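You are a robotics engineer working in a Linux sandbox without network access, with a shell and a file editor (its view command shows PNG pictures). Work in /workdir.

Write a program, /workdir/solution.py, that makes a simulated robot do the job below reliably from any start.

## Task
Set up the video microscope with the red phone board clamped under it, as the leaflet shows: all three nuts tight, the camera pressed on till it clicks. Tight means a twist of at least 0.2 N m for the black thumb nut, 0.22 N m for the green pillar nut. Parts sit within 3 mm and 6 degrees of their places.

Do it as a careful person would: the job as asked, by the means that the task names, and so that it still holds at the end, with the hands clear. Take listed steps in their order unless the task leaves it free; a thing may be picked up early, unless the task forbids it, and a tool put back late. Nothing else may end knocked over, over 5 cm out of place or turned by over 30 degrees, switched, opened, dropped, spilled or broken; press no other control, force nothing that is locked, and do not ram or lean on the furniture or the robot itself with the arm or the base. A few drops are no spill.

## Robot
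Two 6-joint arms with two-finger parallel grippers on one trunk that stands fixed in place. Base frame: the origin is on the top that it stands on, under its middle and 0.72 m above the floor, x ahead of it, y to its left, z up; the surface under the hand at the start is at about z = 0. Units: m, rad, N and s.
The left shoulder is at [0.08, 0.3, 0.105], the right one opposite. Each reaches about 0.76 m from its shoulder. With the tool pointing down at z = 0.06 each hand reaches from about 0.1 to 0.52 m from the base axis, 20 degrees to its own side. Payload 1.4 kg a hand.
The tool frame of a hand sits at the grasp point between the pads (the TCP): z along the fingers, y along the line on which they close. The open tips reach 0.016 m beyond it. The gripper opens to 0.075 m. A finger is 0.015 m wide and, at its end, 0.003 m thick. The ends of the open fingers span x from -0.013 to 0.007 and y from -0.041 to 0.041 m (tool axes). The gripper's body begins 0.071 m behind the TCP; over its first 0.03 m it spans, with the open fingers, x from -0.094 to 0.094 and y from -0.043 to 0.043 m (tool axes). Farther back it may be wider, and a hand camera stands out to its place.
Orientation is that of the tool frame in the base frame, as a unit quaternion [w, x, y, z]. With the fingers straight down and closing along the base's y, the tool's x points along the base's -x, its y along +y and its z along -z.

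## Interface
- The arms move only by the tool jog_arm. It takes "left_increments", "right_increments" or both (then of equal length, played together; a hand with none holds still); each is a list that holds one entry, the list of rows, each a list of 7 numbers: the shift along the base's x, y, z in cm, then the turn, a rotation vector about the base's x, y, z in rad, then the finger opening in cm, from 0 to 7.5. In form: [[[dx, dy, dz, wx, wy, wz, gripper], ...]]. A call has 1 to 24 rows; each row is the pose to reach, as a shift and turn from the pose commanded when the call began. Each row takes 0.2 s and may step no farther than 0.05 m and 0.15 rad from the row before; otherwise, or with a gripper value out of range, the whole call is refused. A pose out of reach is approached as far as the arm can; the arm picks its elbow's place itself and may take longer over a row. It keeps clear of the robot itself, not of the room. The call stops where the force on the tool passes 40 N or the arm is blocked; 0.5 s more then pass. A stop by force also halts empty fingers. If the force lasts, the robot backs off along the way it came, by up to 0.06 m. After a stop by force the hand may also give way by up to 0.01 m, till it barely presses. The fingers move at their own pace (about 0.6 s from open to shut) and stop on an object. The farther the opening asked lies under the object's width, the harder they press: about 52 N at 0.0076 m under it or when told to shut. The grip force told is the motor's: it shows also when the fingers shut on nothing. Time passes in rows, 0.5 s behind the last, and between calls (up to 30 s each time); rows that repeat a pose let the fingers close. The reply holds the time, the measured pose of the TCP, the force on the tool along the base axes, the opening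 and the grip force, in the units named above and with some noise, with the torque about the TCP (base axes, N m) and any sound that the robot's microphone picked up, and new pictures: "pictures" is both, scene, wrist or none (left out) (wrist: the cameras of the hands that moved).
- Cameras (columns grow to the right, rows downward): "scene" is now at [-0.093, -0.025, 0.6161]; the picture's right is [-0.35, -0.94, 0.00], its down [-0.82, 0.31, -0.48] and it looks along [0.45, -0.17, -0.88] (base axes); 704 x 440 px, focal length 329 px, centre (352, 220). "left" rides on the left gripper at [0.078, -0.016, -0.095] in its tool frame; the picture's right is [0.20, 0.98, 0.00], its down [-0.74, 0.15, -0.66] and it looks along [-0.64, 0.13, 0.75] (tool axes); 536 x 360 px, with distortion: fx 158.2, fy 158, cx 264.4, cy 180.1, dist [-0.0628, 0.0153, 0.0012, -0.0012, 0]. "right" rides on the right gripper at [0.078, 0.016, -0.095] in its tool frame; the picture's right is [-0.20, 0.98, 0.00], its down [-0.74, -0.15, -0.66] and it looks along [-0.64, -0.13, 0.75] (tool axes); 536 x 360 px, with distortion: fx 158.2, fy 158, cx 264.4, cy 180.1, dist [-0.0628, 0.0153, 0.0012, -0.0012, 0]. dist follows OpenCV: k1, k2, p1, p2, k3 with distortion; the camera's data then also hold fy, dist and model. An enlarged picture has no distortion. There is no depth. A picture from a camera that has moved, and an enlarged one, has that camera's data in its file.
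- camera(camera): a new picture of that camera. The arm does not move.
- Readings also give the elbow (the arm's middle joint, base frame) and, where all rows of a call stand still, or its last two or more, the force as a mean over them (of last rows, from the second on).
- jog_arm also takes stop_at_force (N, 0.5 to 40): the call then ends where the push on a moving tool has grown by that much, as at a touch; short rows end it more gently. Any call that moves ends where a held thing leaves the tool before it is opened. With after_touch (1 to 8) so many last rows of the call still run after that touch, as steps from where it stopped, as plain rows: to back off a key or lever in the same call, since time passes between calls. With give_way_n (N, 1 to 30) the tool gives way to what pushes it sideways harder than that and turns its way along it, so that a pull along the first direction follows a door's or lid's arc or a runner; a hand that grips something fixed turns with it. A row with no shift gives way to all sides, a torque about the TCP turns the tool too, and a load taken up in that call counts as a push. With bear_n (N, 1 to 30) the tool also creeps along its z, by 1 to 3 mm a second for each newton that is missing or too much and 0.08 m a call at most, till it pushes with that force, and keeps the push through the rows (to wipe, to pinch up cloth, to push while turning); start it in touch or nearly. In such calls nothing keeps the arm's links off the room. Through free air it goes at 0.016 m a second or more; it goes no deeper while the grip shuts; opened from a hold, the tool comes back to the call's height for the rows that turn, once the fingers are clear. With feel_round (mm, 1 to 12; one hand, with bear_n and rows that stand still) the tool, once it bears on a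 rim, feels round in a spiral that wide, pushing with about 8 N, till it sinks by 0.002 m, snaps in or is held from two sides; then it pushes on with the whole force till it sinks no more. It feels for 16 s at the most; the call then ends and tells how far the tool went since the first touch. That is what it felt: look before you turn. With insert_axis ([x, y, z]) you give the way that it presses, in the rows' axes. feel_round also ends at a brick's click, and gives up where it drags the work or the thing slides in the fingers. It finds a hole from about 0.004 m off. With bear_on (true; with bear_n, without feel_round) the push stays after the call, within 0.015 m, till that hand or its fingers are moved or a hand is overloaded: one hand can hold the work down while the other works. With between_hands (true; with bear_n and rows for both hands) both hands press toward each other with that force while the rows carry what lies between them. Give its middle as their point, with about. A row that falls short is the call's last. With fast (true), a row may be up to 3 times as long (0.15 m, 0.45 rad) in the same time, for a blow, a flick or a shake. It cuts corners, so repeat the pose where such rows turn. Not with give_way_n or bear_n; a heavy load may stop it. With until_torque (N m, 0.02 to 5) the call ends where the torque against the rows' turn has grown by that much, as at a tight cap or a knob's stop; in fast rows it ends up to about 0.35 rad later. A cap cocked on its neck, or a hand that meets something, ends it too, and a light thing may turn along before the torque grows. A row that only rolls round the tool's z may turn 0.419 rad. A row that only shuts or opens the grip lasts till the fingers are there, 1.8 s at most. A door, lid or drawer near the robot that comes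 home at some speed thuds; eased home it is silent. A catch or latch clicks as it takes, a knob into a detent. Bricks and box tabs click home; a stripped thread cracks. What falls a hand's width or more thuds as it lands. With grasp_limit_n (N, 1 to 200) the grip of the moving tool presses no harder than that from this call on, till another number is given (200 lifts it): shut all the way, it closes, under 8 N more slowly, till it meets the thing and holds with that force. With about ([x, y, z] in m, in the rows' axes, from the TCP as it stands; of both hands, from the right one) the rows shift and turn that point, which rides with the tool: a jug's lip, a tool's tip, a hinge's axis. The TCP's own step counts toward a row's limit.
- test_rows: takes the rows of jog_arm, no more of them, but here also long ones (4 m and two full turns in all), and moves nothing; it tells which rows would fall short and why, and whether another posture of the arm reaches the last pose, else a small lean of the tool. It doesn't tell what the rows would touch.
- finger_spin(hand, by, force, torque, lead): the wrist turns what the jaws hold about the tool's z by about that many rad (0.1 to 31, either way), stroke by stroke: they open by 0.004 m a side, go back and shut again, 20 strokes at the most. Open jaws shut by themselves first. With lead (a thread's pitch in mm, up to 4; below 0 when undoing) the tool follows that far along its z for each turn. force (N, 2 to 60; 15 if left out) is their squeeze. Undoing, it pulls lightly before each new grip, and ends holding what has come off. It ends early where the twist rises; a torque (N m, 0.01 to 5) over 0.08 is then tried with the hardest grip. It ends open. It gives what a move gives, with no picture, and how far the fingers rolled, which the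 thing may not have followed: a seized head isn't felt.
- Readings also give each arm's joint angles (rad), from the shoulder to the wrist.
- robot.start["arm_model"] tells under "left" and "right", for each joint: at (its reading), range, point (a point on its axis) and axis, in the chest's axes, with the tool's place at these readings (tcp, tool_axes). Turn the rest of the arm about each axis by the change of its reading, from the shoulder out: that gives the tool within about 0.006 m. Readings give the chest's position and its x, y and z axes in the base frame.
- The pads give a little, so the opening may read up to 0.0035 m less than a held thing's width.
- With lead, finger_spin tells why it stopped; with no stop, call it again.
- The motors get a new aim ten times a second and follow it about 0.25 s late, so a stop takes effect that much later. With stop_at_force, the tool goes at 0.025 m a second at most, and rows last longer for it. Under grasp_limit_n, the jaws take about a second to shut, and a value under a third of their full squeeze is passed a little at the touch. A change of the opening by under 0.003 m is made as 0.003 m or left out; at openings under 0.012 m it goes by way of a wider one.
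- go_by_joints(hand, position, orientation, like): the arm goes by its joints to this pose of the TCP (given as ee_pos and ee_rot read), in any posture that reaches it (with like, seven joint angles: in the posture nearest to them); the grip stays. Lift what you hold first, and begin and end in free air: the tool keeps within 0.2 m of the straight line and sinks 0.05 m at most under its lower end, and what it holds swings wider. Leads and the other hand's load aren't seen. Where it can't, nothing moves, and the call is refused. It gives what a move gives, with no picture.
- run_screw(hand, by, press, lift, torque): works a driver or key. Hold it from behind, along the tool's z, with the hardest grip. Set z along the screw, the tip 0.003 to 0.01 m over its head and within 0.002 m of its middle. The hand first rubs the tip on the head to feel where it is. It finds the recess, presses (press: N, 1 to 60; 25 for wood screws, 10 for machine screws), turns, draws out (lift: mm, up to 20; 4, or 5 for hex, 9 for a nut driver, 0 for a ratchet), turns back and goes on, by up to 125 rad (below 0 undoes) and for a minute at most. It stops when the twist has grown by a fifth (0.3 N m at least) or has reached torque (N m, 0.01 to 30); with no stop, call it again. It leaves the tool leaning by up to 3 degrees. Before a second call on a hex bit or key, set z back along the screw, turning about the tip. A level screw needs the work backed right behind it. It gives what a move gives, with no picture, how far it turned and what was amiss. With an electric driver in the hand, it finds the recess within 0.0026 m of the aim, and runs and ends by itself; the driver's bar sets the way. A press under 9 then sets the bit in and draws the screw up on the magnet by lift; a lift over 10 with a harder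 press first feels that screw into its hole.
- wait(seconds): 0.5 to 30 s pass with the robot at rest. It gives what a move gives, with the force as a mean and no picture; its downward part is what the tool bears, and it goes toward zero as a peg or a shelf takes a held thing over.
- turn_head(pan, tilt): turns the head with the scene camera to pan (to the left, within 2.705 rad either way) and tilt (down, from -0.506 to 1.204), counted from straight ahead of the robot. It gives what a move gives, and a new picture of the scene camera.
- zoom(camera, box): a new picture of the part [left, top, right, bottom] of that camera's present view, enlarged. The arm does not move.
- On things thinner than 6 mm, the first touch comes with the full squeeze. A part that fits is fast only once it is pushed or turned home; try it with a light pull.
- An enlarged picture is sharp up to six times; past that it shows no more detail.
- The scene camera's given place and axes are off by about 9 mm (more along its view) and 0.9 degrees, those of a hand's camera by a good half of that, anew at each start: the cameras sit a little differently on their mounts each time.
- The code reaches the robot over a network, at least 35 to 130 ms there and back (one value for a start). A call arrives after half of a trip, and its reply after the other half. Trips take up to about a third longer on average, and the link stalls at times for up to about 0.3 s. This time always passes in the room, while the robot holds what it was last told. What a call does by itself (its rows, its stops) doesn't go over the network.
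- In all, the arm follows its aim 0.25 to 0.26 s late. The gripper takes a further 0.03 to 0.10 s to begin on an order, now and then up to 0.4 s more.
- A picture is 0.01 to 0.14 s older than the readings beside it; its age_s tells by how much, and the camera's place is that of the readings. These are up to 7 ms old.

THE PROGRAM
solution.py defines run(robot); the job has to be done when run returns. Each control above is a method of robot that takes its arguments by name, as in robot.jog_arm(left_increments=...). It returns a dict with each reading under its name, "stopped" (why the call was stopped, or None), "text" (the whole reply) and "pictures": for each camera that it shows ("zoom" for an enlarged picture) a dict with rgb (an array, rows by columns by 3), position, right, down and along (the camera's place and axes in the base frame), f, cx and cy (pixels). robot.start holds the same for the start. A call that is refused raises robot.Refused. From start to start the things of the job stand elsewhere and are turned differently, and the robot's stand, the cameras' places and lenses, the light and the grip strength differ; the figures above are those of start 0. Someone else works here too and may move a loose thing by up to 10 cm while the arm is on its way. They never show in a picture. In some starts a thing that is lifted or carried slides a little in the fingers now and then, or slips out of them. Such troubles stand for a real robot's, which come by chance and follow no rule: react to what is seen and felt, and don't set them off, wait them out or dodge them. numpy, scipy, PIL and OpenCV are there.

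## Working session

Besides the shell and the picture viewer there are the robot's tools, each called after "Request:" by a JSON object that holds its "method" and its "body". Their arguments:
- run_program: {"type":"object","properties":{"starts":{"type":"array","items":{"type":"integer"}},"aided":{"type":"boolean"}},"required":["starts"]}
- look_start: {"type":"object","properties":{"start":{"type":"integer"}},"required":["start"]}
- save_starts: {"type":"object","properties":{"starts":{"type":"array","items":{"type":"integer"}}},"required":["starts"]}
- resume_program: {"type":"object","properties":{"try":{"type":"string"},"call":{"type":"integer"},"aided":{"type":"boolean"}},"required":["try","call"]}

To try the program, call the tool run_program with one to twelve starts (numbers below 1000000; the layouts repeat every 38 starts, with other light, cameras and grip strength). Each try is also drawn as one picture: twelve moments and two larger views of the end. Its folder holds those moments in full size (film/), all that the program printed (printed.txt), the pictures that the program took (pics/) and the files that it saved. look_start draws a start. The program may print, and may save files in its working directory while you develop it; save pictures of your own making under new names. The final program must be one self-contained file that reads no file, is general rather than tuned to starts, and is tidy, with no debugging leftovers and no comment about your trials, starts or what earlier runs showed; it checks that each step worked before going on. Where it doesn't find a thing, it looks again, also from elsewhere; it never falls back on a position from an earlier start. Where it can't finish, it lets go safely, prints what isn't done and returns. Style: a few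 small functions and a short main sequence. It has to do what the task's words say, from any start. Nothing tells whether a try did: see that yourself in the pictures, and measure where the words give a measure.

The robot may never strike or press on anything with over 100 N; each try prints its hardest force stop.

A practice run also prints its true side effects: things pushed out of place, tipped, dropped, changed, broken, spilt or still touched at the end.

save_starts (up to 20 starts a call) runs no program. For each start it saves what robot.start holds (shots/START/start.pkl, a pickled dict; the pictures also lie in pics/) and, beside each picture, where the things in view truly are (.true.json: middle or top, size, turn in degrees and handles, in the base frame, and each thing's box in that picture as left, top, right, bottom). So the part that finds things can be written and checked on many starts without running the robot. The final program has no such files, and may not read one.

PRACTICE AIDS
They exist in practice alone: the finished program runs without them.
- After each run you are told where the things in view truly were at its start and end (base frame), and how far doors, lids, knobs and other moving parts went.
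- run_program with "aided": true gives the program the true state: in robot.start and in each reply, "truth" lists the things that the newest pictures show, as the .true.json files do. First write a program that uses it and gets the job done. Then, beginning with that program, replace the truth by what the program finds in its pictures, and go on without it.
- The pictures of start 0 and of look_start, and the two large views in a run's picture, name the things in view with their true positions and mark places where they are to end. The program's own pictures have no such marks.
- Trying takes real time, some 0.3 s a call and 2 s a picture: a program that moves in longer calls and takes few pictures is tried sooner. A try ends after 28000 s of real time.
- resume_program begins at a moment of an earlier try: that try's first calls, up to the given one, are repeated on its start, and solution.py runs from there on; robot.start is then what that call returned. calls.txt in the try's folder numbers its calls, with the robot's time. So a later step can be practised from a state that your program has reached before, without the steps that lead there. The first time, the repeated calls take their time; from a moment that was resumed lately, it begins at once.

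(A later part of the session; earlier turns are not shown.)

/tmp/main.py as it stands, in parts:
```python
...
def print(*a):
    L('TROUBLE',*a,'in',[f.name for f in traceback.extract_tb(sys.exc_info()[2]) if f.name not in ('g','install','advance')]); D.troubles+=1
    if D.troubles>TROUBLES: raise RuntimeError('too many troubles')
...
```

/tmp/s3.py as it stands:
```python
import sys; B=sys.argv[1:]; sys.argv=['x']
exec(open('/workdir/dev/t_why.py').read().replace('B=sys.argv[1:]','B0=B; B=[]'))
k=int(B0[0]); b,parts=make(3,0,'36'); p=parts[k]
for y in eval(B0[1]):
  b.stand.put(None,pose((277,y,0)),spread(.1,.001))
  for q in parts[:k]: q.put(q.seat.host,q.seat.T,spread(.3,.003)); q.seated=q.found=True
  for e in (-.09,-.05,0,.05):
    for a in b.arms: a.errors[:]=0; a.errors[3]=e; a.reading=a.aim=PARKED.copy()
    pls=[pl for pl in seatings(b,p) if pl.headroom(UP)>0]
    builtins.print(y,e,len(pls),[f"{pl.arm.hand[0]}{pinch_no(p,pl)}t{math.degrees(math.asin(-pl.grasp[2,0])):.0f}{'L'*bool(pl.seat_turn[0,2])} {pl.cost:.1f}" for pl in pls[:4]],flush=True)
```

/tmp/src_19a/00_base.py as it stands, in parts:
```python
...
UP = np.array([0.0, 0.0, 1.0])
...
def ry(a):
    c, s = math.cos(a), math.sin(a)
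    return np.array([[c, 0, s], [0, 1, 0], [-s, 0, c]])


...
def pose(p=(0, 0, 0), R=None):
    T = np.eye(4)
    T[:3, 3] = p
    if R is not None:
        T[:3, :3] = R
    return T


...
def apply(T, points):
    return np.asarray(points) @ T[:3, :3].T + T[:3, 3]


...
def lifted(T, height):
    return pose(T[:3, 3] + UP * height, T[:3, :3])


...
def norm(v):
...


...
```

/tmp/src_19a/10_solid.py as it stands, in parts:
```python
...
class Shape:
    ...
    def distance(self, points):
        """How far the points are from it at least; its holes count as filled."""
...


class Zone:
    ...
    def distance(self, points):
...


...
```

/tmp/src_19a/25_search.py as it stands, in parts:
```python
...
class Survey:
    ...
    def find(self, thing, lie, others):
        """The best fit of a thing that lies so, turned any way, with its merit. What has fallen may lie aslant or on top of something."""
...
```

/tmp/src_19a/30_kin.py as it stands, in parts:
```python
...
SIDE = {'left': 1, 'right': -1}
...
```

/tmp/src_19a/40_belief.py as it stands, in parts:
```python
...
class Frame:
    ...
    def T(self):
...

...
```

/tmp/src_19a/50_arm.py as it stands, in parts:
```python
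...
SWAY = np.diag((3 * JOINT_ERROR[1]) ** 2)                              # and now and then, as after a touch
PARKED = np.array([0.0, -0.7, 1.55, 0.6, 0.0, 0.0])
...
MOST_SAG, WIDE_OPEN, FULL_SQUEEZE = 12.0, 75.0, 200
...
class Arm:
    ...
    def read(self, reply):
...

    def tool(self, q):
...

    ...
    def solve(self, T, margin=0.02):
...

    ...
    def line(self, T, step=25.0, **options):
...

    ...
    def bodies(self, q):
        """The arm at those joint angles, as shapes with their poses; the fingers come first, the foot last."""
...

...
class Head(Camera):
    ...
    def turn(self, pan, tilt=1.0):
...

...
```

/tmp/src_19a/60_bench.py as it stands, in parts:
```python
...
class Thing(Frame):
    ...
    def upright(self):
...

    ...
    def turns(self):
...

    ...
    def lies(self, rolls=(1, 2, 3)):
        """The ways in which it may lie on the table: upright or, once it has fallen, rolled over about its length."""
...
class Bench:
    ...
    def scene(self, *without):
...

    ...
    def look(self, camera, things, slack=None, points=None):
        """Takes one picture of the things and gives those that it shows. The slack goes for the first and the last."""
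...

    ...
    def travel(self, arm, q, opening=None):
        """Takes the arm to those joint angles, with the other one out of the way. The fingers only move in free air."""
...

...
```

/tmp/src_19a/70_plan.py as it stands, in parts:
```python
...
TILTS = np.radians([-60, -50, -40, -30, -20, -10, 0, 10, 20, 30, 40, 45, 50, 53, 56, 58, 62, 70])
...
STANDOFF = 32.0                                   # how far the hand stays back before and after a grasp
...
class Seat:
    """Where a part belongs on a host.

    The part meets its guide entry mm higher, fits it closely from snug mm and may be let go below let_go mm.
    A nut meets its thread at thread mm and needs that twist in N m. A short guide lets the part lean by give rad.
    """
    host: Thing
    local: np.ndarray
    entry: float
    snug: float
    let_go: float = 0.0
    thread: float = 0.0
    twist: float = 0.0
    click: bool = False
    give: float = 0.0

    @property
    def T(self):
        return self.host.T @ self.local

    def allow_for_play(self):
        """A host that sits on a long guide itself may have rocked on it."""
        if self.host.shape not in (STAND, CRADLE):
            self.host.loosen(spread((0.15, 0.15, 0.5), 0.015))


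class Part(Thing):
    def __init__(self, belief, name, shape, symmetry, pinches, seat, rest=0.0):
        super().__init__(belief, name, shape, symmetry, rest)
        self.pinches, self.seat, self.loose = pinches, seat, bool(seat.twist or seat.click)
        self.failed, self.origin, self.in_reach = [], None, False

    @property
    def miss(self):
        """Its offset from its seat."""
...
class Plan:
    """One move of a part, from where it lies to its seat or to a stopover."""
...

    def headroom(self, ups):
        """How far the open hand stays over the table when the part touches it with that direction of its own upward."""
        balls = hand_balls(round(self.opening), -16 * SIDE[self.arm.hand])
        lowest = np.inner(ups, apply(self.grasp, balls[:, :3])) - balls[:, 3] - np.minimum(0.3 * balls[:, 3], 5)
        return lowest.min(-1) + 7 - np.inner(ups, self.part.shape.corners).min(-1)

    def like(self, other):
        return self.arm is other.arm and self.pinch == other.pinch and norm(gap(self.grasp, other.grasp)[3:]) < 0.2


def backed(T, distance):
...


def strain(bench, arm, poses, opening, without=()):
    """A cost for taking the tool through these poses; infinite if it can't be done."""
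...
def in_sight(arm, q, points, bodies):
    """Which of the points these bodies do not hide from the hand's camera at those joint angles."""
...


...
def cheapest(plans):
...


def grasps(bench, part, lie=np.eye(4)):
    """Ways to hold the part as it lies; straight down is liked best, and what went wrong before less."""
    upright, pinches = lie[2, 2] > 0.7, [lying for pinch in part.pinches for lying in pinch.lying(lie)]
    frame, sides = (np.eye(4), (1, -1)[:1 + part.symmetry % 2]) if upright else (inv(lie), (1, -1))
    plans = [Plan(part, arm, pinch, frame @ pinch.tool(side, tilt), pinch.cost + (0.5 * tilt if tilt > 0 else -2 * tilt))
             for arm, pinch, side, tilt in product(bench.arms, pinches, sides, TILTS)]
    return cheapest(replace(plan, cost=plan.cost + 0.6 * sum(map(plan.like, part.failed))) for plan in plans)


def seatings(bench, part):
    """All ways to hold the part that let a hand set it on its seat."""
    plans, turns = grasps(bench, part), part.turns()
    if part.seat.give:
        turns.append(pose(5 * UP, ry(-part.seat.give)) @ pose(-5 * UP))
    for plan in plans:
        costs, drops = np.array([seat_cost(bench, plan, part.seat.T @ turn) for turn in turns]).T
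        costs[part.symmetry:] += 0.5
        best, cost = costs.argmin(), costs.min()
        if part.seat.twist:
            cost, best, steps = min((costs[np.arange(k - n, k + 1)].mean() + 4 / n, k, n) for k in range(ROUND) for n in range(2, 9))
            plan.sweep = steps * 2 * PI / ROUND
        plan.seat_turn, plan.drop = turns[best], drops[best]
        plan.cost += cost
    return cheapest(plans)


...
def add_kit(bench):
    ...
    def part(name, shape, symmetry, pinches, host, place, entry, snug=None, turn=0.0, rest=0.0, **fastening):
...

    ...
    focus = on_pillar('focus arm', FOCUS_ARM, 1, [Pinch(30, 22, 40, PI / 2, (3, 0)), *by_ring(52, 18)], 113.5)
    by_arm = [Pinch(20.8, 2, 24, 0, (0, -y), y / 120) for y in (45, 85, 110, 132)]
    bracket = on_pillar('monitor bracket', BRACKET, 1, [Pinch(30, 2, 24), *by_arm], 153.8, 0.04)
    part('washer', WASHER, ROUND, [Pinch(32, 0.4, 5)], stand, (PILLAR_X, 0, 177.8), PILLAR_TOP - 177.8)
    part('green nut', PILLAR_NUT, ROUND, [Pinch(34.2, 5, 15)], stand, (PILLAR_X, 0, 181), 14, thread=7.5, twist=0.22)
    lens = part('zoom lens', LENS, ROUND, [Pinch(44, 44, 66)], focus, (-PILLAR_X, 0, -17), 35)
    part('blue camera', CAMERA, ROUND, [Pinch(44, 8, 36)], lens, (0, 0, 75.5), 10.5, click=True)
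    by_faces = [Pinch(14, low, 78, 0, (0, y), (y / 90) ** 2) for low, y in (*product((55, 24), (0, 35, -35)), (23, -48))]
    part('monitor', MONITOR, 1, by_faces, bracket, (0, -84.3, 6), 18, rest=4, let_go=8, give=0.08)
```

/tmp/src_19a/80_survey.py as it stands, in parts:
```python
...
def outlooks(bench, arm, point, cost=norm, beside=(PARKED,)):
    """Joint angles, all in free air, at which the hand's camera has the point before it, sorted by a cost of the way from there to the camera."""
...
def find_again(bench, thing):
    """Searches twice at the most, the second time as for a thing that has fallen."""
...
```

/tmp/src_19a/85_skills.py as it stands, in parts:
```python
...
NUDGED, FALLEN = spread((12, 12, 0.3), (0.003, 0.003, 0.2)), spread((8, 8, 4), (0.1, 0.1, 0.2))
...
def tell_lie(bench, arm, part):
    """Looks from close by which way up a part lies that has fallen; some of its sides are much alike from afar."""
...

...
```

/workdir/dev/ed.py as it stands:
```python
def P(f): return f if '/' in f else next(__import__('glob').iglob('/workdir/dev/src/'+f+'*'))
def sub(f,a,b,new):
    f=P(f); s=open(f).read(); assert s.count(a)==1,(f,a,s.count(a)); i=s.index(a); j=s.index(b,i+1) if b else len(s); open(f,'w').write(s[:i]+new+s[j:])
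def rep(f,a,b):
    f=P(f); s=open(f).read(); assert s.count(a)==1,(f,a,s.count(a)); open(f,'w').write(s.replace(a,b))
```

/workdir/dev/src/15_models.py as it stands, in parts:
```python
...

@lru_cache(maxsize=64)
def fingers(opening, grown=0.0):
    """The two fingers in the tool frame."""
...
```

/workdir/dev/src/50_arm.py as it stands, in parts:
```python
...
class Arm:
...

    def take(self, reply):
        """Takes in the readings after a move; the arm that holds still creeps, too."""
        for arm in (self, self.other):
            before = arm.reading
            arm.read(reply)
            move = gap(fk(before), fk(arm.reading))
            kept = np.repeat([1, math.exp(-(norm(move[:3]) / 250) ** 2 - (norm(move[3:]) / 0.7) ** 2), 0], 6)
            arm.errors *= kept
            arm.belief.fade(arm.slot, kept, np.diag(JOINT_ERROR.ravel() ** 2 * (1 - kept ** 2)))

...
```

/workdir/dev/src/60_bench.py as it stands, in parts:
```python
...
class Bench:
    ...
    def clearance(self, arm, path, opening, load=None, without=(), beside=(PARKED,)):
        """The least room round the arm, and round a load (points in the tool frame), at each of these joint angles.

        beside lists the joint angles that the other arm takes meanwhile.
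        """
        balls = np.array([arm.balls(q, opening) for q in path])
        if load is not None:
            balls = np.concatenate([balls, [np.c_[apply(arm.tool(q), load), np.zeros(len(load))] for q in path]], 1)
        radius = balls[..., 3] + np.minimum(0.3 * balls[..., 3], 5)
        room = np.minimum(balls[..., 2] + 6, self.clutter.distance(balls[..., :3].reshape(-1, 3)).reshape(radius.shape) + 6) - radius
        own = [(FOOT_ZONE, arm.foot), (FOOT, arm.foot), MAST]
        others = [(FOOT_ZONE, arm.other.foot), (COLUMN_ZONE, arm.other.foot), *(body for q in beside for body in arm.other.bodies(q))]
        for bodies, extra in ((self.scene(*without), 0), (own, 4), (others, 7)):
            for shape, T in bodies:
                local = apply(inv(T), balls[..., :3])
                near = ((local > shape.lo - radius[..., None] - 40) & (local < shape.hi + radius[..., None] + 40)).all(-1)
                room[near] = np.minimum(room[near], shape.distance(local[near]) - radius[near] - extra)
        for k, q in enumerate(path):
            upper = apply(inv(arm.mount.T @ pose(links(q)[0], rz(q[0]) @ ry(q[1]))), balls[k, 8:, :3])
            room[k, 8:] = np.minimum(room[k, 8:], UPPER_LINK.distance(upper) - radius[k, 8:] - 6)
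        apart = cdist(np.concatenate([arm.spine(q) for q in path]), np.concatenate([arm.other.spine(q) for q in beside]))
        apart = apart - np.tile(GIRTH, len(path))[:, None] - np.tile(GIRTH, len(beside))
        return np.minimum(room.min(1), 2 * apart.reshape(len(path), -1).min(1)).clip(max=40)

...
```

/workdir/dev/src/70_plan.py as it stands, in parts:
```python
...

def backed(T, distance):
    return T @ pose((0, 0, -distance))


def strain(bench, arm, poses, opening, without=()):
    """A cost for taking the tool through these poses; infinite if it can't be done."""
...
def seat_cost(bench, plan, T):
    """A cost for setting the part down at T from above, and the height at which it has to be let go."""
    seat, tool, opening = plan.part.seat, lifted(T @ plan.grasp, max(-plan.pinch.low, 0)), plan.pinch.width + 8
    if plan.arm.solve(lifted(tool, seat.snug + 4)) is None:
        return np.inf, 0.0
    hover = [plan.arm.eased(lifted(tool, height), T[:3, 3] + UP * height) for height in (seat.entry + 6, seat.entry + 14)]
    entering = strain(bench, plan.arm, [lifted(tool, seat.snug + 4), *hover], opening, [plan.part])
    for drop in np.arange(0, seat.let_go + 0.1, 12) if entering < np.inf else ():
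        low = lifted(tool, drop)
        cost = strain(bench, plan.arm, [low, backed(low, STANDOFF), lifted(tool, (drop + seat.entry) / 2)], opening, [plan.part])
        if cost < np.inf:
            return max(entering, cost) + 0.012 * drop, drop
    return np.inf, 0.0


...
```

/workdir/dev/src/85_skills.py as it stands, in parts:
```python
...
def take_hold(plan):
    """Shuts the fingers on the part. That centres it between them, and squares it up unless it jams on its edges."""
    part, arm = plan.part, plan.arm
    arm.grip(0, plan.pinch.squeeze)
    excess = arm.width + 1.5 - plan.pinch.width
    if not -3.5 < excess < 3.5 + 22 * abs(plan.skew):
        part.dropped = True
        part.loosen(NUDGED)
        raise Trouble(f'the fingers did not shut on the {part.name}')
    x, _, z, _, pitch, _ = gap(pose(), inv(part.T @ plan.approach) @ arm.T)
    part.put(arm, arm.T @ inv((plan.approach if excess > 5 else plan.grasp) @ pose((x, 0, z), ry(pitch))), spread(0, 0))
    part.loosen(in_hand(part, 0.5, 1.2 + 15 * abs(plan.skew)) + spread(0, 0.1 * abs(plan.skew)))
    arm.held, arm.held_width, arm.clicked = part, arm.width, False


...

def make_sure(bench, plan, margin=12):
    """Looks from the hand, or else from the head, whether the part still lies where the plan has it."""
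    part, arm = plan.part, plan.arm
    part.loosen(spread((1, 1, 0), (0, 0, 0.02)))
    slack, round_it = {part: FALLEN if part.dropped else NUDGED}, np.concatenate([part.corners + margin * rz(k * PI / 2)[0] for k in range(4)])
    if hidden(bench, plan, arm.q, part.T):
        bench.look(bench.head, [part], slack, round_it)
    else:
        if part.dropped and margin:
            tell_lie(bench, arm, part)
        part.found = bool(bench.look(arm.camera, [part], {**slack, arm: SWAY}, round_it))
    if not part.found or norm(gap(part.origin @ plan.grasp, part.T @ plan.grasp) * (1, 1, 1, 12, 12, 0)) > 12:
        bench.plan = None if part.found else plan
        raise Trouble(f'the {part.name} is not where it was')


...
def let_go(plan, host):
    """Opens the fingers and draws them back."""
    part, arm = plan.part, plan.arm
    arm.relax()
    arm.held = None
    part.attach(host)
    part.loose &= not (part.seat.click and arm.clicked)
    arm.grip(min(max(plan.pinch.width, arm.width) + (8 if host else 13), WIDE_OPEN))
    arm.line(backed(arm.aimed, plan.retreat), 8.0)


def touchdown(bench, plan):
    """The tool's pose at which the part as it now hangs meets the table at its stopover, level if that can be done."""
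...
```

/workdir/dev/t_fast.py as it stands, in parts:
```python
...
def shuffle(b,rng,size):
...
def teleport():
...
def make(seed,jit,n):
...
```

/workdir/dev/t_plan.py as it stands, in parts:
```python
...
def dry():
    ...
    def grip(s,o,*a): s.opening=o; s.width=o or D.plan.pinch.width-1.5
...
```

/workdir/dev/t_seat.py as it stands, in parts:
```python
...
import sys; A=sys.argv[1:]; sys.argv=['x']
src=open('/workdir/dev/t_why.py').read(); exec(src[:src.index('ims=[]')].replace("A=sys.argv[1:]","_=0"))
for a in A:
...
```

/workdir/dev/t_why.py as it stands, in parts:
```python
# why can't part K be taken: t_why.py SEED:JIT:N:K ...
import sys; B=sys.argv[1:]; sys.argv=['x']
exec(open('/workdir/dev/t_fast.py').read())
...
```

```bash
cd /workdir; cat > /tmp/e19a.py <<'EOF'
exec(open('/workdir/dev/ed.py').read())
rep('50','''    def take(self, reply):''','''    def scope(self, T, distance):
        """How much of that distance the joints let the tool draw back from T."""
        while distance > 0 and self.solve(backed(T, distance)) is None:
            distance -= 4
        return max(distance, 0)

    def take(self, reply):''')
rep('70','''def backed(T, distance):
    return T @ pose((0, 0, -distance))


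''','')
rep('70','''        cost = strain(bench, plan.arm, [low, backed(low, STANDOFF), lifted(tool, (drop + seat.entry) / 2)], opening, [plan.part])
        if cost < np.inf:
            return max(entering, cost) + 0.012 * drop, drop
''','''        back = plan.arm.scope(low, STANDOFF) if seat.give else STANDOFF
        cost = strain(bench, plan.arm, [low, backed(low, back), lifted(tool, (drop + seat.entry) / 2)], opening, [plan.part])
        if cost < np.inf:
            return max(entering, cost) + 0.012 * drop + 0.03 * (STANDOFF - back), drop
''')
rep('85','''    arm.line(backed(arm.aimed, plan.retreat), 8.0)


def touchdown''','''    arm.line(backed(arm.aimed, arm.scope(arm.aimed, plan.retreat)), 8.0)


def touchdown''')
EOF
python3 /tmp/e19a.py; cat dev/src/00_base*
```

```text
"""Sets up the video microscope as its leaflet shows.

Every part has a small solid model. Its place is found by fitting that model's edges to enlarged pictures, both
where it lies and in the fingers, and it is then steered onto its seat relative to the stand seen in the same view.
Lengths are in mm, angles in rad; poses are 4 x 4 matrices in the base frame.
"""
import math
from contextlib import contextmanager, suppress
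from dataclasses import dataclass, replace
from functools import lru_cache
from itertools import islice, product

import cv2
import numpy as np
from scipy import ndimage
from scipy.sparse.csgraph import dijkstra
from scipy.spatial.distance import cdist
from scipy.spatial.transform import Rotation

PI = math.pi
UP = np.array([0.0, 0.0, 1.0])


class Trouble(Exception):
    """A step did not work out."""


class Hopeless(Exception):
    """The job cannot go on."""


# ---------------------------------------------------------------- poses

def rx(a):
    c, s = math.cos(a), math.sin(a)
    return np.array([[1, 0, 0], [0, c, -s], [0, s, c]])


def ry(a):
    c, s = math.cos(a), math.sin(a)
    return np.array([[c, 0, s], [0, 1, 0], [-s, 0, c]])


def rz(a):
    c, s = math.cos(a), math.sin(a)
    return np.array([[c, -s, 0], [s, c, 0], [0, 0, 1]])


def rot(vector):
    return cv2.Rodrigues(np.array(vector, float))[0]


def rotvec(R):
    return Rotation.from_matrix(R).as_rotvec()


def pose(p=(0, 0, 0), R=None):
    T = np.eye(4)
    T[:3, 3] = p
    if R is not None:
        T[:3, :3] = R
    return T


def inv(T):
    return pose(-T[:3, :3].T @ T[:3, 3], T[:3, :3].T)


def apply(T, points):
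    return np.asarray(points) @ T[:3, :3].T + T[:3, 3]


def moved(T, d):
    """T shifted by d[:3] and turned about its own origin by d[3:], both in the axes that T is given in."""
    return pose(T[:3, 3] + d[:3], rot(d[3:]) @ T[:3, :3])


def gap(A, B):
    """The move that takes A to B."""
    return np.r_[B[:3, 3] - A[:3, 3], rotvec(B[:3, :3] @ A[:3, :3].T)]


def lifted(T, height):
    return pose(T[:3, 3] + UP * height, T[:3, :3])


def yaw_of(T):
    return math.atan2(T[1, 0] - T[0, 1], T[0, 0] + T[1, 1])


def levelled(T, like):
    """The pose like, shifted and turned on the level to where T is."""
    return pose((*T[:2, 3], like[2, 3]), rz(yaw_of(T @ inv(like))) @ like[:3, :3])


def norm(v):
    return float(np.linalg.norm(v))


def unit(v):
    return v / np.maximum(np.linalg.norm(v, axis=-1, keepdims=True), 1e-9)


def dots(a, b):
    return np.einsum('...i,...i->...', a, b)
```

```bash
cd /workdir; cat > /tmp/e19b.py <<'EOF'
exec(open('/workdir/dev/ed.py').read())
rep('00','''def yaw_of(T):''','''def backed(T, distance):
    return T @ pose((0, 0, -distance))


def yaw_of(T):''')
EOF
python3 /tmp/e19b.py; export OMP_NUM_THREADS=1; python3 /tmp/s3.py 10 "[-235,-260,-285,-310]" & python3 /tmp/s3.py 15 "[-235,-260,-285,-310]" > /tmp/o15.txt; wait; cat /tmp/o15.txt; cat dev/t_fast.py
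```

```text
-235 -0.09 2 ['l0t58 1.0', 'l0t56L 1.8']
-235 -0.05 2 ['l0t58 1.0', 'l0t56L 1.8']
-235 0 5 ['l0t58 1.0', 'l0t56L 1.8', 'r0t-20L 3.3', 'r0t-30L 3.6']
-235 0.05 25 ['l0t58 1.0', 'l0t56L 1.8', 'r1t0L 2.1', 'r2t0L 2.4']
-260 -0.09 0 []
-260 -0.05 0 []
-260 0 4 ['r4t20L 2.9', 'r4t-10L 3.2', 'r4t30L 3.6', 'r4t-20L 3.6']
-260 0.05 23 ['r1t0L 2.2', 'r1t0L 2.2', 'r2t0L 2.4', 'r4t20 2.4']
-285 -0.09 0 []
-285 -0.05 2 ['r4t30L 3.6', 'r4t-20L 3.7']
-285 0 8 ['r3t20L 2.7', 'r4t20L 2.8', 'r3t-10L 3.0', 'r4t-10L 3.1']
-285 0.05 25 ['r1t0L 2.1', 'r3t20 2.2', 'r4t20 2.3', 'r1t10L 2.3']
-310 -0.09 3 ['r4t30L 3.5', 'r3t30L 3.7', 'r4t-20L 3.8']
-310 -0.05 6 ['r4t20L 2.9', 'r2t40L 3.1', 'r4t30 3.2', 'r4t-20 3.2']
-310 0 15 ['r4t20 2.5', 'r2t40 2.5', 'r2t20L 2.5', 'r2t30L 2.5']
-310 0.05 29 ['r2t30 2.0', 'r2t20 2.0', 'r1t0L 2.1', 'r3t20 2.1']
-235 -0.09 0 []
-235 -0.05 0 []
-235 0 0 []
-235 0.05 1 ['r6t-30L 3.5']
-260 -0.09 0 []
-260 -0.05 0 []
-260 0 1 ['r6t-30L 3.5']
-260 0.05 7 ['r6t30L 2.6', 'r6t20L 2.6', 'r6t40L 2.8', 'r5t-20L 2.8']
-285 -0.09 0 []
-285 -0.05 2 ['r6t40L 2.9', 'r6t-30L 3.5']
-285 0 6 ['r5t40L 2.6', 'r6t30L 2.6', 'r6t40L 2.6', 'r6t-20L 3.1']
-285 0.05 12 ['r5t30L 2.2', 'r6t40 2.2', 'r5t20L 2.2', 'r5t40L 2.3']
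-310 -0.09 2 ['r6t40L 2.7', 'r6t-30L 3.4']
-310 -0.05 5 ['r5t40L 2.4', 'r6t40L 2.5', 'r6t30L 2.6', 'r6t-30L 3.2']
-310 0 9 ['r6t40 2.1', 'r5t40L 2.1', 'r5t30L 2.2', 'r6t30L 2.3']
-310 0.05 25 ['r5t40 1.7', 'r6t40L 1.8', 'r5t30L 1.8', 'r6t30L 2.0']
# fast dry runs (no routes): t_fast.py SEED JITTER N...   JITTER 0 = the layout as it is
import sys; A=sys.argv[1:]; sys.argv=['x']
exec(open('/workdir/dev/t_plan.py').read())
import builtins
def shuffle(b,rng,size):
    for p in b.parts:
        if p.rest or not p.found: continue
        for _ in range(30):
            T=pose(p.middle*(1,1,0)+rng.normal(0,size,3)*(1,1,0),rz(rng.uniform(0,2*PI)))@pose(-p.shape.middle*(1,1,0)); P=apply(T,p.shape.points); c=apply(T,p.shape.middle)
            if c[0]>90 and min(norm(c[:2]-a.foot[:2,3]) for a in b.arms)<630 and b.clutter.distance(P).min()>15 and min(s.distance(apply(inv(U),P)).min() for s,U in b.scene(p)+[(FOOT,a.foot) for a in b.arms]+[MAST])>18:
                p.put(None,T,spread(.3,.003)); break
def teleport():
    global attend
    def swing(s,arm,q): arm.reading=arm.aim=q-arm.offset; arm.sag=np.zeros(6)
    def travel(s,arm,q,opening=None):
        s.park(arm.other); swing(s,arm,q)
        if opening: arm.grip(opening)
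    Bench.swing,Bench.travel=swing,travel; attend=lambda b,p:None
def make(seed,jit,n):
    b,parts=state(n); rng=np.random.default_rng([seed,int(n)])
    for a in b.arms: a.errors[:6]=rng.normal(0,1.3,6)*JOINT_ERROR[0]; a.reading=a.aim=PARKED-a.offset
    if jit: shuffle(b,rng,jit)
    return b,parts
if A:
    for n in A[2:]: state(n)
    dry(); teleport(); ONLY=eval(os.environ.get('ONLY','range(16)'))
    for n in A[2:]:
        b,parts=make(int(A[0]),float(A[1]),n); OUT=[]; t0=time.time(); D.rows=0
        for k,p in enumerate(parts):
            try:
                if k not in ONLY: raise Trouble('')
                if not p.found: OUT.append(key_of(p)+' unknown'); raise Trouble('')
                at=f'{p.middle[:2].round()} {math.degrees(yaw_of(p.T)):.0f}'; install(b,p)
            except (Trouble,Hopeless) as t:
                if str(t): OUT.append('!!'+str(t)+at)
                p.put(p.seat.host,p.seat.T,spread(.3,.003)); p.seated=p.found=True; [setattr(a,'held',None) for a in b.arms]
        out=[o for k,o in enumerate(OUT) if o not in OUT[max(k-2,0):k]]
        builtins.print(A[0],A[1],n,b.stand.T[:2,3].round(),f'{time.time()-t0:.0f}s {len(OUT)}:',', '.join(o for o in out if os.environ.get('ALL') or re.search(r'[!+[]|VIA| c|k-?\d|t-[3-9]|t70',o)),flush=True)
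```

```bash
cd /workdir; cat dev/src/80_survey*; cat runs/052_start29/printed.txt | cut -c1-200 | head -40
```

```text
# ---------------------------------------------------------------- getting to know the bench

SURE, DOUBTFUL = 0.42, 0.2                        # merits of a sighting


def rise(arm):
    """Takes a hand from where it starts up and back over its own foot."""
    (x, y, _), path, T = arm.T[:3, 3], [], arm.T
    for height, tilt in ((135, 0.05), (175, 0.2), (220, 0.38), (290, 0.65)):
        start, T = T, pose((x, y, height), ry(PI - tilt))
        path += arm.along(T, start=start)
    arm.send(path)
    arm.swing(PARKED)


def mark(thing, surveys):
    for survey in surveys:
        survey.camera.recall(survey.view)
        survey.explain(thing.shape, thing.T)


def sight(bench, thing, survey):
    """The best fit of the thing in a wide view, with its merit and the way it lies."""
    survey.camera.recall(survey.view)
    on_knob = thing.lies((0.7, 3.3))[1:] if thing.shape is FOCUS_ARM else []
    finds = [(*survey.find(thing, lie, bench.scene(thing) + survey.bodies), lie, survey) for lie in thing.lies() + on_knob]
    return max(finds, key=lambda find: find[0])


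def sunk(bench, thing, T):
    """Whether the thing, at that pose, would be well inside another."""
    shape, level = thing.shape, np.abs(T[2, :3]) < 0.7
    inner = np.concatenate([shape.middle + (shape.points - shape.middle) * np.where(level, share, 1) for share in (0.3, 0.8)])
    return any(other.distance(apply(inv(U) @ T, inner)).min() < -0.5 for other, U in bench.scene(thing))


def repose(bench, thing, T, lie, eye):
    """Where on its line of sight a thing rests that was seen at T, and the doubt about that."""
    way = (eye - T[:3, 3]) / (eye - T[:3, 3])[2]
    level = levelled(pose(way * (lie[2, 3] - T[2, 3])) @ T, lie)
    aslant = norm(gap(level, T)[3:]) > 0.1
    if not (thing.dropped and (aslant or sunk(bench, thing, level))):
        return level, ON_TABLE
    T = pose(-way * apply(T, thing.shape.corners)[:, 2].min()) @ T if aslant else level
    while sunk(bench, thing, T):
        T = pose(way / 2) @ T
    return T, spread((25, 25, 1.5), (0.05, 0.05, 0.2))


def adopt(bench, thing, fit, lie, survey):
    """Takes the thing to be where the fit says; if it is new, it and its holder are entered in the first surveys."""
    survey.camera.recall(survey.view)
    thing.put(None, *repose(bench, thing, fit.T, lie, survey.view.T[:3, 3]))
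    thing.found = bench.learn(survey.camera, thing, fit)
    if not thing.mapped:
        for other in bench.surveys:
            other.camera.recall(other.view)
            if other is not survey and survey in bench.surveys:
                bench.see(other.view, other.camera, thing, least=0.6)
        thing.mapped = True
        mark(thing, bench.surveys)
        if thing.rest:
            holder = bench.add(Thing(bench.belief, 'holder', HOLDER if thing.shape is MONITOR else BLOCK, 2))
            holder.put(thing, lifted(thing.T, -thing.rest), spread(0.5, 0.005))
            holder.attach(None)
            holder.found = True
            mark(holder, bench.surveys)


def survey_table(bench):
    """Looks for the stand and all parts, the coloured and the large ones first, and maps what else stands about."""
    bench.surveys = [Survey(bench.head, bench.head.mosaic(pan, TABLE_GRID), bench.robot_bodies()) for pan in (0.5, -0.6)]
    for thing in sorted(bench.things, key=lambda t: (t is not bench.stand, np.ptp(t.shape.solids[0].colour) < 60, -t.shape.radius)):
        merit, *find = max((sight(bench, thing, survey) for survey in bench.surveys), key=lambda find: find[0])
        if merit > SURE:
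            adopt(bench, thing, *find)
    bench.clutter = Clutter(bench.surveys)


def see_fingers(bench, arm):
    """Learns how the hand's camera sits from a picture of the fingers."""
    jaws = bench.jaws
    jaws.shape = fingers(round(arm.width, 1))
    jaws.put(arm, arm.T, spread(0.1, 0.001))
    return bench.see(arm.camera.zoom(jaws.corners[jaws.shape.corners[:, 2] > -50]), arm.camera, jaws, least=0.35, others=[])


def outlooks(bench, arm, point, cost=norm, beside=(PARKED,)):
    """Joint angles, all in free air, at which the hand's camera has the point before it, sorted by a cost of the way from there to the camera."""
    choices = []
    for q in bench.chance.uniform((-1.7, -0.7, 0.6, -0.2, -0.9, -1.2), (1.7, 1.0, 2.2, 1.4, 0.9, 1.2), (12000, 6)):
        T = arm.tool(q)
        eye = T @ arm.camera.local
        x, y, z = apply(inv(eye), point)
        if 110 < T[2, 3] < 260 + 0.7 * point[2] and T[2, 2] < -0.4 and abs(x) < 0.7 * z and abs(y) < 0.45 * z and arm.nimble(q):
            choices.append((cost(eye[:3, 3] - point), q))
    choices = (q for _, q in sorted(choices, key=lambda choice: choice[0]) if (arm.balls(q, WIDE_OPEN) @ (0, 0, 1, -1)).min() > 92)
    return list(islice((q for q in choices if bench.clearance(arm, [q], WIDE_OPEN, beside=beside)[0] > 36), 40))


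def calibrate(bench):
    """Learns where the hands and cameras truly are, from unlike views of the stand and of the fingers."""
    bench.look(bench.head, [bench.stand])
    for arm in bench.arms:
        see_fingers(bench, arm)
        choices, visited = outlooks(bench, arm, bench.stand.middle), []
        for _ in choices[:4]:
            visited.append(max(choices, key=lambda q: min((norm(q - other) for other in visited), default=0)))
            bench.travel(arm, visited[-1])
            bench.look(arm.camera, [bench.stand])
            see_fingers(bench, arm)
    bench.clutter = Clutter(bench.surveys)


def peer(bench, interest):
    """A hand's view of the patch of table that is of most interest; what it shows is of no more interest after."""
    near = np.linalg.norm(TABLE_GRID[interest > 0, None] - TABLE_GRID[interest > 0], axis=2) < 70
    rows = np.flatnonzero(interest)[near[np.argmax(near @ interest[interest > 0])]]
    points, options = TABLE_GRID[rows] + 5 * UP, []
    for arm in bench.arms:
        for q in outlooks(bench, arm, points.mean(0)):
            shown = in_sight(arm, q, points, bench.scene() + arm.bodies(q)[:1])
            options.append((shown @ interest[rows] / (300 + norm(arm.tool(q)[:3, 3] - points.mean(0))), arm, q, shown))
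    interest[rows] /= 2
    if options:
        _, arm, q, shown = max(options, key=lambda option: option[0])
        interest[rows[shown]] = 0
        bench.travel(arm, q, WIDE_OPEN)
        yield Survey(arm.camera, arm.camera.zoom(points, 50), bench.robot_bodies())


def wide_views(bench, place, interest):
    """Ever more views of the table: round that place, all over, behind the arms, and into the places that stay of interest."""
    head, way = bench.head, place - bench.head.T[:3, 3]
    near = TABLE_GRID[np.linalg.norm((TABLE_GRID - place)[:, :2], axis=1) < 150]
    for arm in bench.arms:
        if len(near) and arm.T[2, 3] < 300:
            yield Survey(arm.camera, arm.camera.zoom(near), bench.robot_bodies())
        bench.park(arm)
    for pan, points in ((math.atan2(way[1], way[0]), near), (0.7, TABLE_GRID), (-0.8, TABLE_GRID)):
        yield Survey(head, head.mosaic(pan, points), bench.robot_bodies())
    for arm in bench.arms:
        behind = TABLE_GRID[(TABLE_GRID[:, 0] < 250) & (TABLE_GRID[:, 1] * SIDE[arm.hand] > 250)]
        for q in outlooks(bench, arm, np.array([300.0, 0, 0]))[:1]:
            bench.travel(arm, q)
            yield Survey(head, head.mosaic(1.1 * SIDE[arm.hand], behind), bench.robot_bodies())
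    for _ in range(10):
        if interest.any():
            yield from peer(bench, interest)


def clues(thing, survey, merit, fit):
    """How much each point of the table is worth a closer look: where the thing may show, or something else of its size does."""
    hints = list(zip(*survey.blots(thing.shape, 5.0)))
    hints += [(apply(fit.T, thing.shape.middle), 4 * merit)] if merit > DOUBTFUL else []
    return np.max([weight * (np.linalg.norm((TABLE_GRID - place)[:, :2], axis=1) < 30) for place, weight in hints + [(0, 0)]], 0)


def search(bench, thing):
    """Searches for a thing that was hidden, moved or dropped. What is hidden or doubtful gets a closer look."""
    place = thing.middle if thing.mapped else np.mean([other.middle for other in bench.things if other.found] or TABLE_GRID, 0)
    nearness = 1 / (1 + (np.linalg.norm((TABLE_GRID - place)[:, :2], axis=1) / (120 if thing.mapped else 400)) ** 2)
    nearness *= (bench.clutter.distance(TABLE_GRID + 100 * UP) > 15) & (TABLE_GRID[:, 0] > 0)
    vacant = np.min([shape.distance(apply(inv(T), TABLE_GRID + 3 * UP)) for shape, T in bench.scene() + bench.robot_bodies()], 0) > 8
    interest, hinted = nearness * vacant, np.zeros(len(TABLE_GRID))
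    for survey in wide_views(bench, place, interest):
        for other in bench.things:
            if other.found and other is not thing:
                mark(other, [survey])
        merit, fit, lie, _ = sight(bench, thing, survey)
        if merit > SURE:
            adopt(bench, thing, fit, lie, survey)
            bench.clutter = Clutter(bench.surveys)
            return True
        if survey.camera is bench.head:
            pixels = survey.view.project(TABLE_GRID)
            hinted = np.maximum(hinted, 8 * nearness * clues(thing, survey, merit, fit))
            interest[:] = np.maximum(interest * (~survey.view.inside(pixels) | survey.lookup(survey.covered | survey.robot, pixels)), hinted)
    return False


def find_again(bench, thing):
    """Searches twice at the most, the second time as for a thing that has fallen."""
    for _ in range(2):
        if search(bench, thing):
            return
        if thing.mapped:
            thing.lose()
    raise Hopeless(f'the {thing.name} is not to be found')


e 1784, in choose
    raise Hopeless(f'no hand can take the {part.name} as it lies')
<run_path>.Hopeless: no hand can take the teal cradle as it lies
```

```bash
cd /workdir; cat > /tmp/e19c.py <<'EOF'
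exec(open('/workdir/dev/ed.py').read())
rep('80','''    """The best fit of the thing in a wide view, with its merit and the way it lies."""''','''    """The best fit of the thing in a wide view, with its merit and the way it lies; in doubt, that is upright."""''')
rep('80','''    return max(finds, key=lambda find: find[0])


def sunk''','''    return max(finds, key=lambda find: find[0] * (1.12 if find is finds[0] else 1))


def sunk''')
rep('85','''    arm.grip(0, plan.pinch.squeeze)
''','''    arm.grip(0, max(plan.pinch.squeeze, 80 * abs(plan.skew)))
''')
rep('85','''def make_sure(bench, plan, margin=12):''','''def examine(bench, part):
    """Takes the nearer hand to where it can tell how a fallen part lies."""
    arm = min(bench.arms, key=lambda arm: norm(arm.foot[:3, 3] - part.middle))
    choices = outlooks(bench, arm, part.middle)
    for q in islice((q for q in choices if in_sight(arm, q, part.corners, bench.scene(part) + arm.bodies(q)[:1]).mean() > 0.9), 1):
        bench.travel(arm, q, WIDE_OPEN)
        tell_lie(bench, arm, part)
        bench.look(arm.camera, [part], {part: FALLEN, arm: SWAY})


def make_sure(bench, plan, margin=12):''')
rep('90','''            find_again(bench, thing)
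    bench.plan''','''            find_again(bench, thing)
            if not thing.upright:
                examine(bench, thing)
    bench.plan''')
EOF
python3 /tmp/e19c.py; cat dev/t_plan.py | cut -c1-260
```

```text
# offline kinematic dry run: t_plan.py N...  (views from runs/035_startN or the newest run of that start; cached in dev/cache)
import sys; ARGS=sys.argv[1:]; __name__='x'
exec(open('/workdir/dev/t_find.py').read())
def state(n):
    f=f'/workdir/dev/cache/{n}.z'
    if not os.path.exists(f):
        b,parts,truth=offline(os.path.dirname(sorted(glob.glob(f'runs/*_start{n}/views.pkl'))[-1])); survey_table(b); del b.head.mosaic
        for p in parts:
            c=[T for k,T in truth if k==key_of(p)]
            if p.found and c:
                T=min(c,key=lambda T:norm(T[:3,3]-p.T[:3,3])); b.belief.observe(p.slope()[:2],np.eye(2)/2,(T[:2,3]-p.T[:2,3])/2)
        shift=np.zeros(3)
        import json
        for fn in glob.glob(f'/workdir/shots/{n}/pics/*.true.json'): truth+=[truth_pose(t) for t in json.load(open(fn))['things'] if t['name'] in TRUTH]
        for p in parts:
            c=[T for k,T in truth if k==key_of(p) and not any(q.found and key_of(q)==k and norm(q.T[:3,3]-T[:3,3])<35 for q in parts)]
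            if not p.found and c: p.put(None,pose(shift)@c[0],spread(1,0.01)); p.found=p.mapped=True; mark(p,b.surveys)
        b.clutter=Clutter(b.surveys); b.robot=None
        for x in (*b.arms,b.head,*[a.camera for a in b.arms]): x.robot=None
        os.chdir('/tmp'); save('c',(b,b.stand,parts)); os.chdir('/workdir'); os.system(f'mv /tmp/ck_c_0.z {f}')
    r=Rob(); r.start=pickle.load(open('/workdir/shots/0/start.pkl','rb')); init=Clutter.__init__
    b,_,parts=restore(r,base64.b64encode(open(f,'rb').read())); Clutter.__init__=init
    for a in b.arms: a.reading=a.aim=PARKED.copy(); a.errors[:]=0
    h=b.clutter.height
    if not ((h>8)&(h<72)).any():
        rows=np.arange(len(h))[:,None]; tall=h==72; behind=rows-np.maximum.accumulate(np.where(~tall,rows,-99)); last=np.flatnonzero((~tall).any(1)).max()-3
        cols=np.flatnonzero((~tall).any(0)); inner=np.zeros(h.shape,bool); inner[:last,cols[0]+3:cols[-1]-3]=True
        b.clutter.set_heights(np.where(tall&(behind<15)&inner,2*behind+2,h))
    return b,parts
def dry():
    global screw_down,print,choose,check,tamp,wiggle
    def send(s,path,**k):
        for a,c in zip([s.target]+list(path),path):
            g=gap(s.tool(a),s.tool(c))
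            if norm(g[:3])>50 or norm(g[3:])>0.15: OUT.append(f'!ROW({norm(g[:3]):.0f},{norm(g[3:]):.2f})')
        if len(path): s.reading=s.aim=path[-1]-s.offset
        D.rows+=len(path)+3; s.width=s.opening or s.width; s.clicked=True
    def grip(s,o,*a): s.opening=o; s.width=o or D.plan.pinch.width-1.5
    Arm.send,Arm.grip,Arm.settle=send,grip,_settle; Bench.look=lambda s,c,things,*a:things
    def screw_down(plan): plan.part.loose=False
    def print(*a): OUT.append('!'+str(a[0]).replace('; trying again','')[:60])
    _c=choose; _a=attend
    def att(b,pl):
        t=time.time(); _a(b,pl); o=pl.arm.other; w=o.camera.T[:3,3]-pl.part.seat.T[:3,3]-UP*pl.part.seat.entry
        if os.environ.get('ATT'): OUT.append('!parked' if np.abs(o.q-PARKED).max()<.1 else f'+{key_of(pl.part)[:3]} {norm(w):.0f}/{math.degrees(math.asin(unit(w)[2])):.0f} {time.time()-t:.0f}s')
    globals()['attend']=att
    def choose(b,p):
        t=time.time(); D.plan=pl=_c(b,p); t=time.time()-t; q=pl.part
        OUT.append(('' if q is p else '+')+f"{key_of(q)[:4]} {pl.arm.hand[0]}{pinch_no(q,pl)}t{math.degrees(math.asin(-pl.grasp[2,0])):.0f}"+(f' lean{math.degrees(pl.lean):.0f}' if pl.lean else ' LIE' if pl.stopover is not None and pl.stopover[2,2]<.7 else '')
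    def check(b,pl): p=pl.part; p.put(p.seat.host,p.seat.T,spread(.3,.003)); p.seated=p.found=True
if ARGS:
    S=[(n,state(n)) for n in ARGS]; dry(); import builtins
    for n,(b,parts) in S:
        OUT=[]; t0=time.time(); D.rows=0
        for p in parts:
            try:
                if not p.found: OUT.append(key_of(p)+' unknown'); raise Trouble('')
                install(b,p)
            except (Trouble,Hopeless) as t: OUT.append('!!'+str(t)); p.put(p.seat.host,p.seat.T,spread(.3,.003)); p.seated=p.found=True; [setattr(a,'held',None) for a in b.arms]
        out=[o for k,o in enumerate(OUT) if o not in OUT[max(k-2,0):k]]
        builtins.print(n,b.stand.T[:2,3].round(),f'{math.degrees(yaw_of(b.stand.T)):.0f}deg {time.time()-t0:.0f}s rows {D.rows}:',', '.join(o for o in out if os.environ.get('ALL') or re.search(r'[!+[]|VIA| c|k-?\d|t-[3-9]|t70',o)),flush=True)
```

```bash
cd /workdir; python3 - <<'EOF'
s=open('dev/t_fast.py').read()
s=s.replace("    if jit: shuffle(b,rng,jit)\n","    if os.environ.get('J3'):\n        for a in b.arms: a.errors[3]=float(os.environ['J3']); a.reading=a.aim=PARKED-a.offset\n    if jit: shuffle(b,rng,jit)\n")
s=s.replace("dry(); teleport(); ONLY","dry(); os.environ.get('ROUTES') or teleport(); ONLY")
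open('dev/t_fast.py','w').write(s)
EOF
export OMP_NUM_THREADS=1; (ROUTES=1 ALL=1 J3=-0.05 ONLY="[10,11,12,13,14,15]" timeout 550 python3 dev/t_fast.py 1 0 30 36 > /tmp/a.txt 2>&1 &  ROUTES=1 ALL=1 J3=0 ONLY="[10,11,12,13,14,15]" timeout 550 python3 dev/t_fast.py 2 0 30 36 > /tmp/b.txt 2>&1; wait); cat /tmp/a.txt /tmp/b.txt
```

```text
1 0 30 [ 273. -294.] 102s 21: brac r1t20 VIA, brac r4t30 c3.6, wash r0t30, gree r0t40, lens r0t45, came r0t40, moni r3t0 VIA, !!the monitor could not be put in its place[ 495. -181.] -5
1 0 36 [ 279. -280.] 21s 6: brac r4t30 c3.8, wash r0t30, gree r0t40, lens r0t45, came r0t30, !!no hand can reach the place of the monitor[ 629. -200.] 21
2 0 30 [ 273. -294.] 88s 8: brac r1t20 VIA, brac r4t20 c2.8, wash r0t30, gree r0t30, lens r0t45, came r0t40, moni r3t0 VIA, moni r5t30 c2.5
2 0 36 [ 279. -280.] 50s 7: brac r3t20 c2.9, wash r0t30, gree r0t30, lens r0t45, came r0t30, moni l1t70k14 c2.9 VIA, moni r5t40 c2.9
```

```bash
cd /workdir; cat > /tmp/e19d.py <<'EOF'
exec(open('/workdir/dev/ed.py').read())
sub('70','''    def headroom(self, ups):''','''    def like(self, other):''','''    @property
    def hand(self):
        """The middles, in the part's frame, and the radii of balls round the open hand."""
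        balls = hand_balls(round(self.opening), -16 * SIDE[self.arm.hand])
        return apply(self.grasp, balls[:, :3]), padded(balls[:, 3])

    @property
    def fits(self):
        """Whether the open hand keeps clear of the part itself."""
        middles, radii = self.hand
        return (self.part.shape.distance(middles) > radii).all()

    def headroom(self, ups):
        """How far the open hand stays over the table when the part touches it with that direction of its own upward."""
        middles, radii = self.hand
        return (np.inner(ups, middles) - radii).min(-1) + 7 - np.inner(ups, self.part.shape.corners).min(-1)

''')
rep('70','''    return cheapest(replace(plan, cost=plan.cost + 0.6 * sum(map(plan.like, part.failed))) for plan in plans)''','''    return cheapest(replace(plan, cost=plan.cost + 0.6 * sum(map(plan.like, part.failed))) for plan in plans if plan.fits)''')
rep('70','''    if part.seat.give:
        turns.append(pose(5 * UP, ry(-part.seat.give)) @ pose(-5 * UP))
''','''    turns += [pose(5 * UP, ry(-times * part.seat.give)) @ pose(-5 * UP) for times in (1, 2) if part.seat.give]
''')
rep('70','''        costs[part.symmetry:] += 0.5
''','''        costs += [0.5 * (math.acos(turn[2, 2]) / (part.seat.give or 1)) ** 2 for turn in turns]
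''')
rep('70','''let_go=8, give=0.08)''','''let_go=11, give=0.07)''')
rep('60','''        radius = balls[..., 3] + np.minimum(0.3 * balls[..., 3], 5)
''','''        radius = padded(balls[..., 3])
''')
rep('15','''@lru_cache(maxsize=64)
def hand_balls''','''def padded(radius):
    return radius + np.minimum(0.3 * radius, 5)


@lru_cache(maxsize=64)
def hand_balls''')
EOF
python3 /tmp/e19d.py; sed -n '/def headroom/,/def backed\|def strain/p' dev/src/70_plan.py; export OMP_NUM_THREADS=1; python3 /tmp/s3.py 10 "[-260,-280,-294]" & python3 /tmp/s3.py 15 "[-260,-280,-294]" > /tmp/o15.txt; wait; cat /tmp/o15.txt
```

```text
    def headroom(self, ups):
        """How far the open hand stays over the table when the part touches it with that direction of its own upward."""
        middles, radii = self.hand
        return (np.inner(ups, middles) - radii).min(-1) + 7 - np.inner(ups, self.part.shape.corners).min(-1)

    def like(self, other):
        return self.arm is other.arm and self.pinch == other.pinch and norm(gap(self.grasp, other.grasp)[3:]) < 0.2


def strain(bench, arm, poses, opening, without=()):
-260 -0.09 0 []
-260 -0.05 3 ['r4t20L 4.4', 'r4t30L 5.0', 'r4t-20L 5.2']
-260 0 14 ['r4t20L 2.9', 'r4t-10L 3.2', 'r4t30L 3.6', 'r4t-20L 3.6']
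-260 0.05 36 ['r1t0L 2.2', 'r1t0L 2.2', 'r2t0L 2.4', 'r4t20 2.4']
-280 -0.09 2 ['r4t30L 5.0', 'r4t-20L 5.3']
-280 -0.05 6 ['r4t30L 3.6', 'r4t-20L 3.7', 'r3t20L 4.3', 'r4t20L 4.3']
-280 0 15 ['r3t20L 2.8', 'r4t20L 2.8', 'r3t-10L 3.1', 'r4t-10L 3.1']
-280 0.05 35 ['r1t0L 2.1', 'r3t20 2.3', 'r1t10L 2.3', 'r4t20 2.3']
-294 -0.09 4 ['r4t30L 3.7', 'r4t20L 4.5', 'r3t30L 4.9', 'r4t-20L 5.2']
-294 -0.05 8 ['r4t30 3.4', 'r3t30L 3.6', 'r4t-20L 3.6', 'r3t20L 4.2']
-294 0 21 ['r3t20L 2.7', 'r4t20L 2.7', 'r2t20L 2.7', 'r2t30L 2.8']
-294 0.05 37 ['r1t0L 2.1', 'r1t10L 2.1', 'r3t20 2.2', 'r4t20 2.2']
-260 -0.09 0 []
-260 -0.05 0 []
-260 0 6 ['r5t20L 3.9', 'r5t30L 4.0', 'r6t20L 4.1', 'r5t-10L 4.2']
-260 0.05 17 ['r5t20L 3.6', 'r3t0L 3.6', 'r3t10L 3.6', 'r5t10L 3.7']
-280 -0.09 0 []
-280 -0.05 2 ['r5t30L 4.0', 'r5t40L 4.2']
-280 0 7 ['r5t30L 3.7', 'r5t20L 3.7', 'r5t40L 3.9', 'r6t20L 3.9']
-280 0.05 23 ['r5t30L 2.3', 'r5t40L 2.4', 'r6t20L 2.5', 'r5t20L 3.4']
-294 -0.09 1 ['r5t40L 4.1']
-294 -0.05 3 ['r5t30L 3.8', 'r5t40L 3.9', 'r6t20L 4.2']
-294 0 10 ['r5t30L 2.4', 'r5t40L 2.5', 'r5t20L 3.6', 'r3t20L 3.8']
-294 0.05 30 ['r5t30L 2.1', 'r5t40L 2.2', 'r5t20L 2.2', 'r6t20L 2.4']
```

```bash
cd /workdir; cat > /tmp/s5.py <<'EOF'
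import sys; B=sys.argv[1:]; sys.argv=['x']
exec(open('/workdir/dev/t_why.py').read().replace('B=sys.argv[1:]','B0=B; B=[]'))
b,parts=make(3,0,'36'); p=parts[15]
for pin in p.pinches[3:]:
  for side in (1,-1):
    o=[]
    for t in TILTS[2:14]:
        pl=Plan(p,b.arms[1],pin,pin.tool(side,t),0); m,r=pl.hand; d=p.shape.distance(m)-r
        o.append(f'{math.degrees(t):.0f}:{d.min():.0f}#{d.argmin()}')
    builtins.print(pin.at,side,' '.join(o))
builtins.print(hand_balls(27,16)[[66,67,70,71,72,86,87,88,89,90,91,92,93,94,95,96,97,98,99,100,101]].round())
EOF
OMP_NUM_THREADS=1 python3 /tmp/s5.py
```

```text
(0, 0) 1 -40:-3#85 -30:-3#81 -20:1#77 -10:6#18 0:6#18 10:6#18 20:6#18 30:6#18 40:6#18 45:3#85 50:-2#85 53:-6#85
(0, 0) -1 -40:-3#85 -30:-3#81 -20:1#77 -10:6#23 0:6#23 10:6#23 20:6#23 30:6#23 40:6#23 45:3#85 50:-2#85 53:-6#85
(0, 35) 1 -40:6#18 -30:6#18 -20:6#18 -10:6#18 0:6#18 10:6#18 20:6#18 30:6#18 40:6#18 45:3#85 50:-4#101 53:-6#85
(0, 35) -1 -40:-17#94 -30:-14#73 -20:-5#73 -10:5#68 0:6#23 10:6#23 20:6#23 30:6#23 40:6#23 45:6#23 50:6#23 53:6#23
(0, -35) 1 -40:-17#94 -30:-14#73 -20:-5#73 -10:5#68 0:6#18 10:6#18 20:6#18 30:6#18 40:6#18 45:6#18 50:6#18 53:6#18
(0, -35) -1 -40:6#23 -30:6#23 -20:6#23 -10:6#23 0:6#23 10:6#23 20:6#23 30:6#23 40:6#23 45:3#85 50:-4#101 53:-6#85
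(0, -48) 1 -40:-18#94 -30:-17#74 -20:-13#69 -10:4#68 0:6#18 10:6#18 20:6#18 30:6#18 40:6#18 45:6#18 50:6#18 53:6#18
(0, -48) -1 -40:6#26 -30:6#26 -20:6#26 -10:6#25 0:6#25 10:6#25 20:6#24 30:-1#98 40:-3#100 45:0#100 50:-7#101 53:-13#101
[[ -18.  -27.  -50.   11.]
 [  -4.  -27.  -50.   11.]
 [ -82.   10.  -77.   15.]
 [ -82.   30.  -77.   15.]
 [ -64.  -30.  -77.   15.]
 [  -8.   10.  -77.   15.]
 [  -8.   30.  -77.   15.]
 [ -83.   30.  -64.   12.]
 [ -83.  -30.  -64.   12.]
 [ -44.   30.  -64.   12.]
 [ -44.  -30.  -64.   12.]
 [  -5.   30.  -64.   12.]
 [  -5.  -30.  -64.   12.]
 [ -44.    0. -112.   32.]
 [ -44.    0. -145.   32.]
 [ -82.    0. -102.   14.]
 [ -44.    0. -180.   44.]
 [  79.   16.  -97.   13.]
 [  92.   16. -117.   13.]
 [  58.    8. -110.   14.]
 [  26.    0. -110.   14.]]
```

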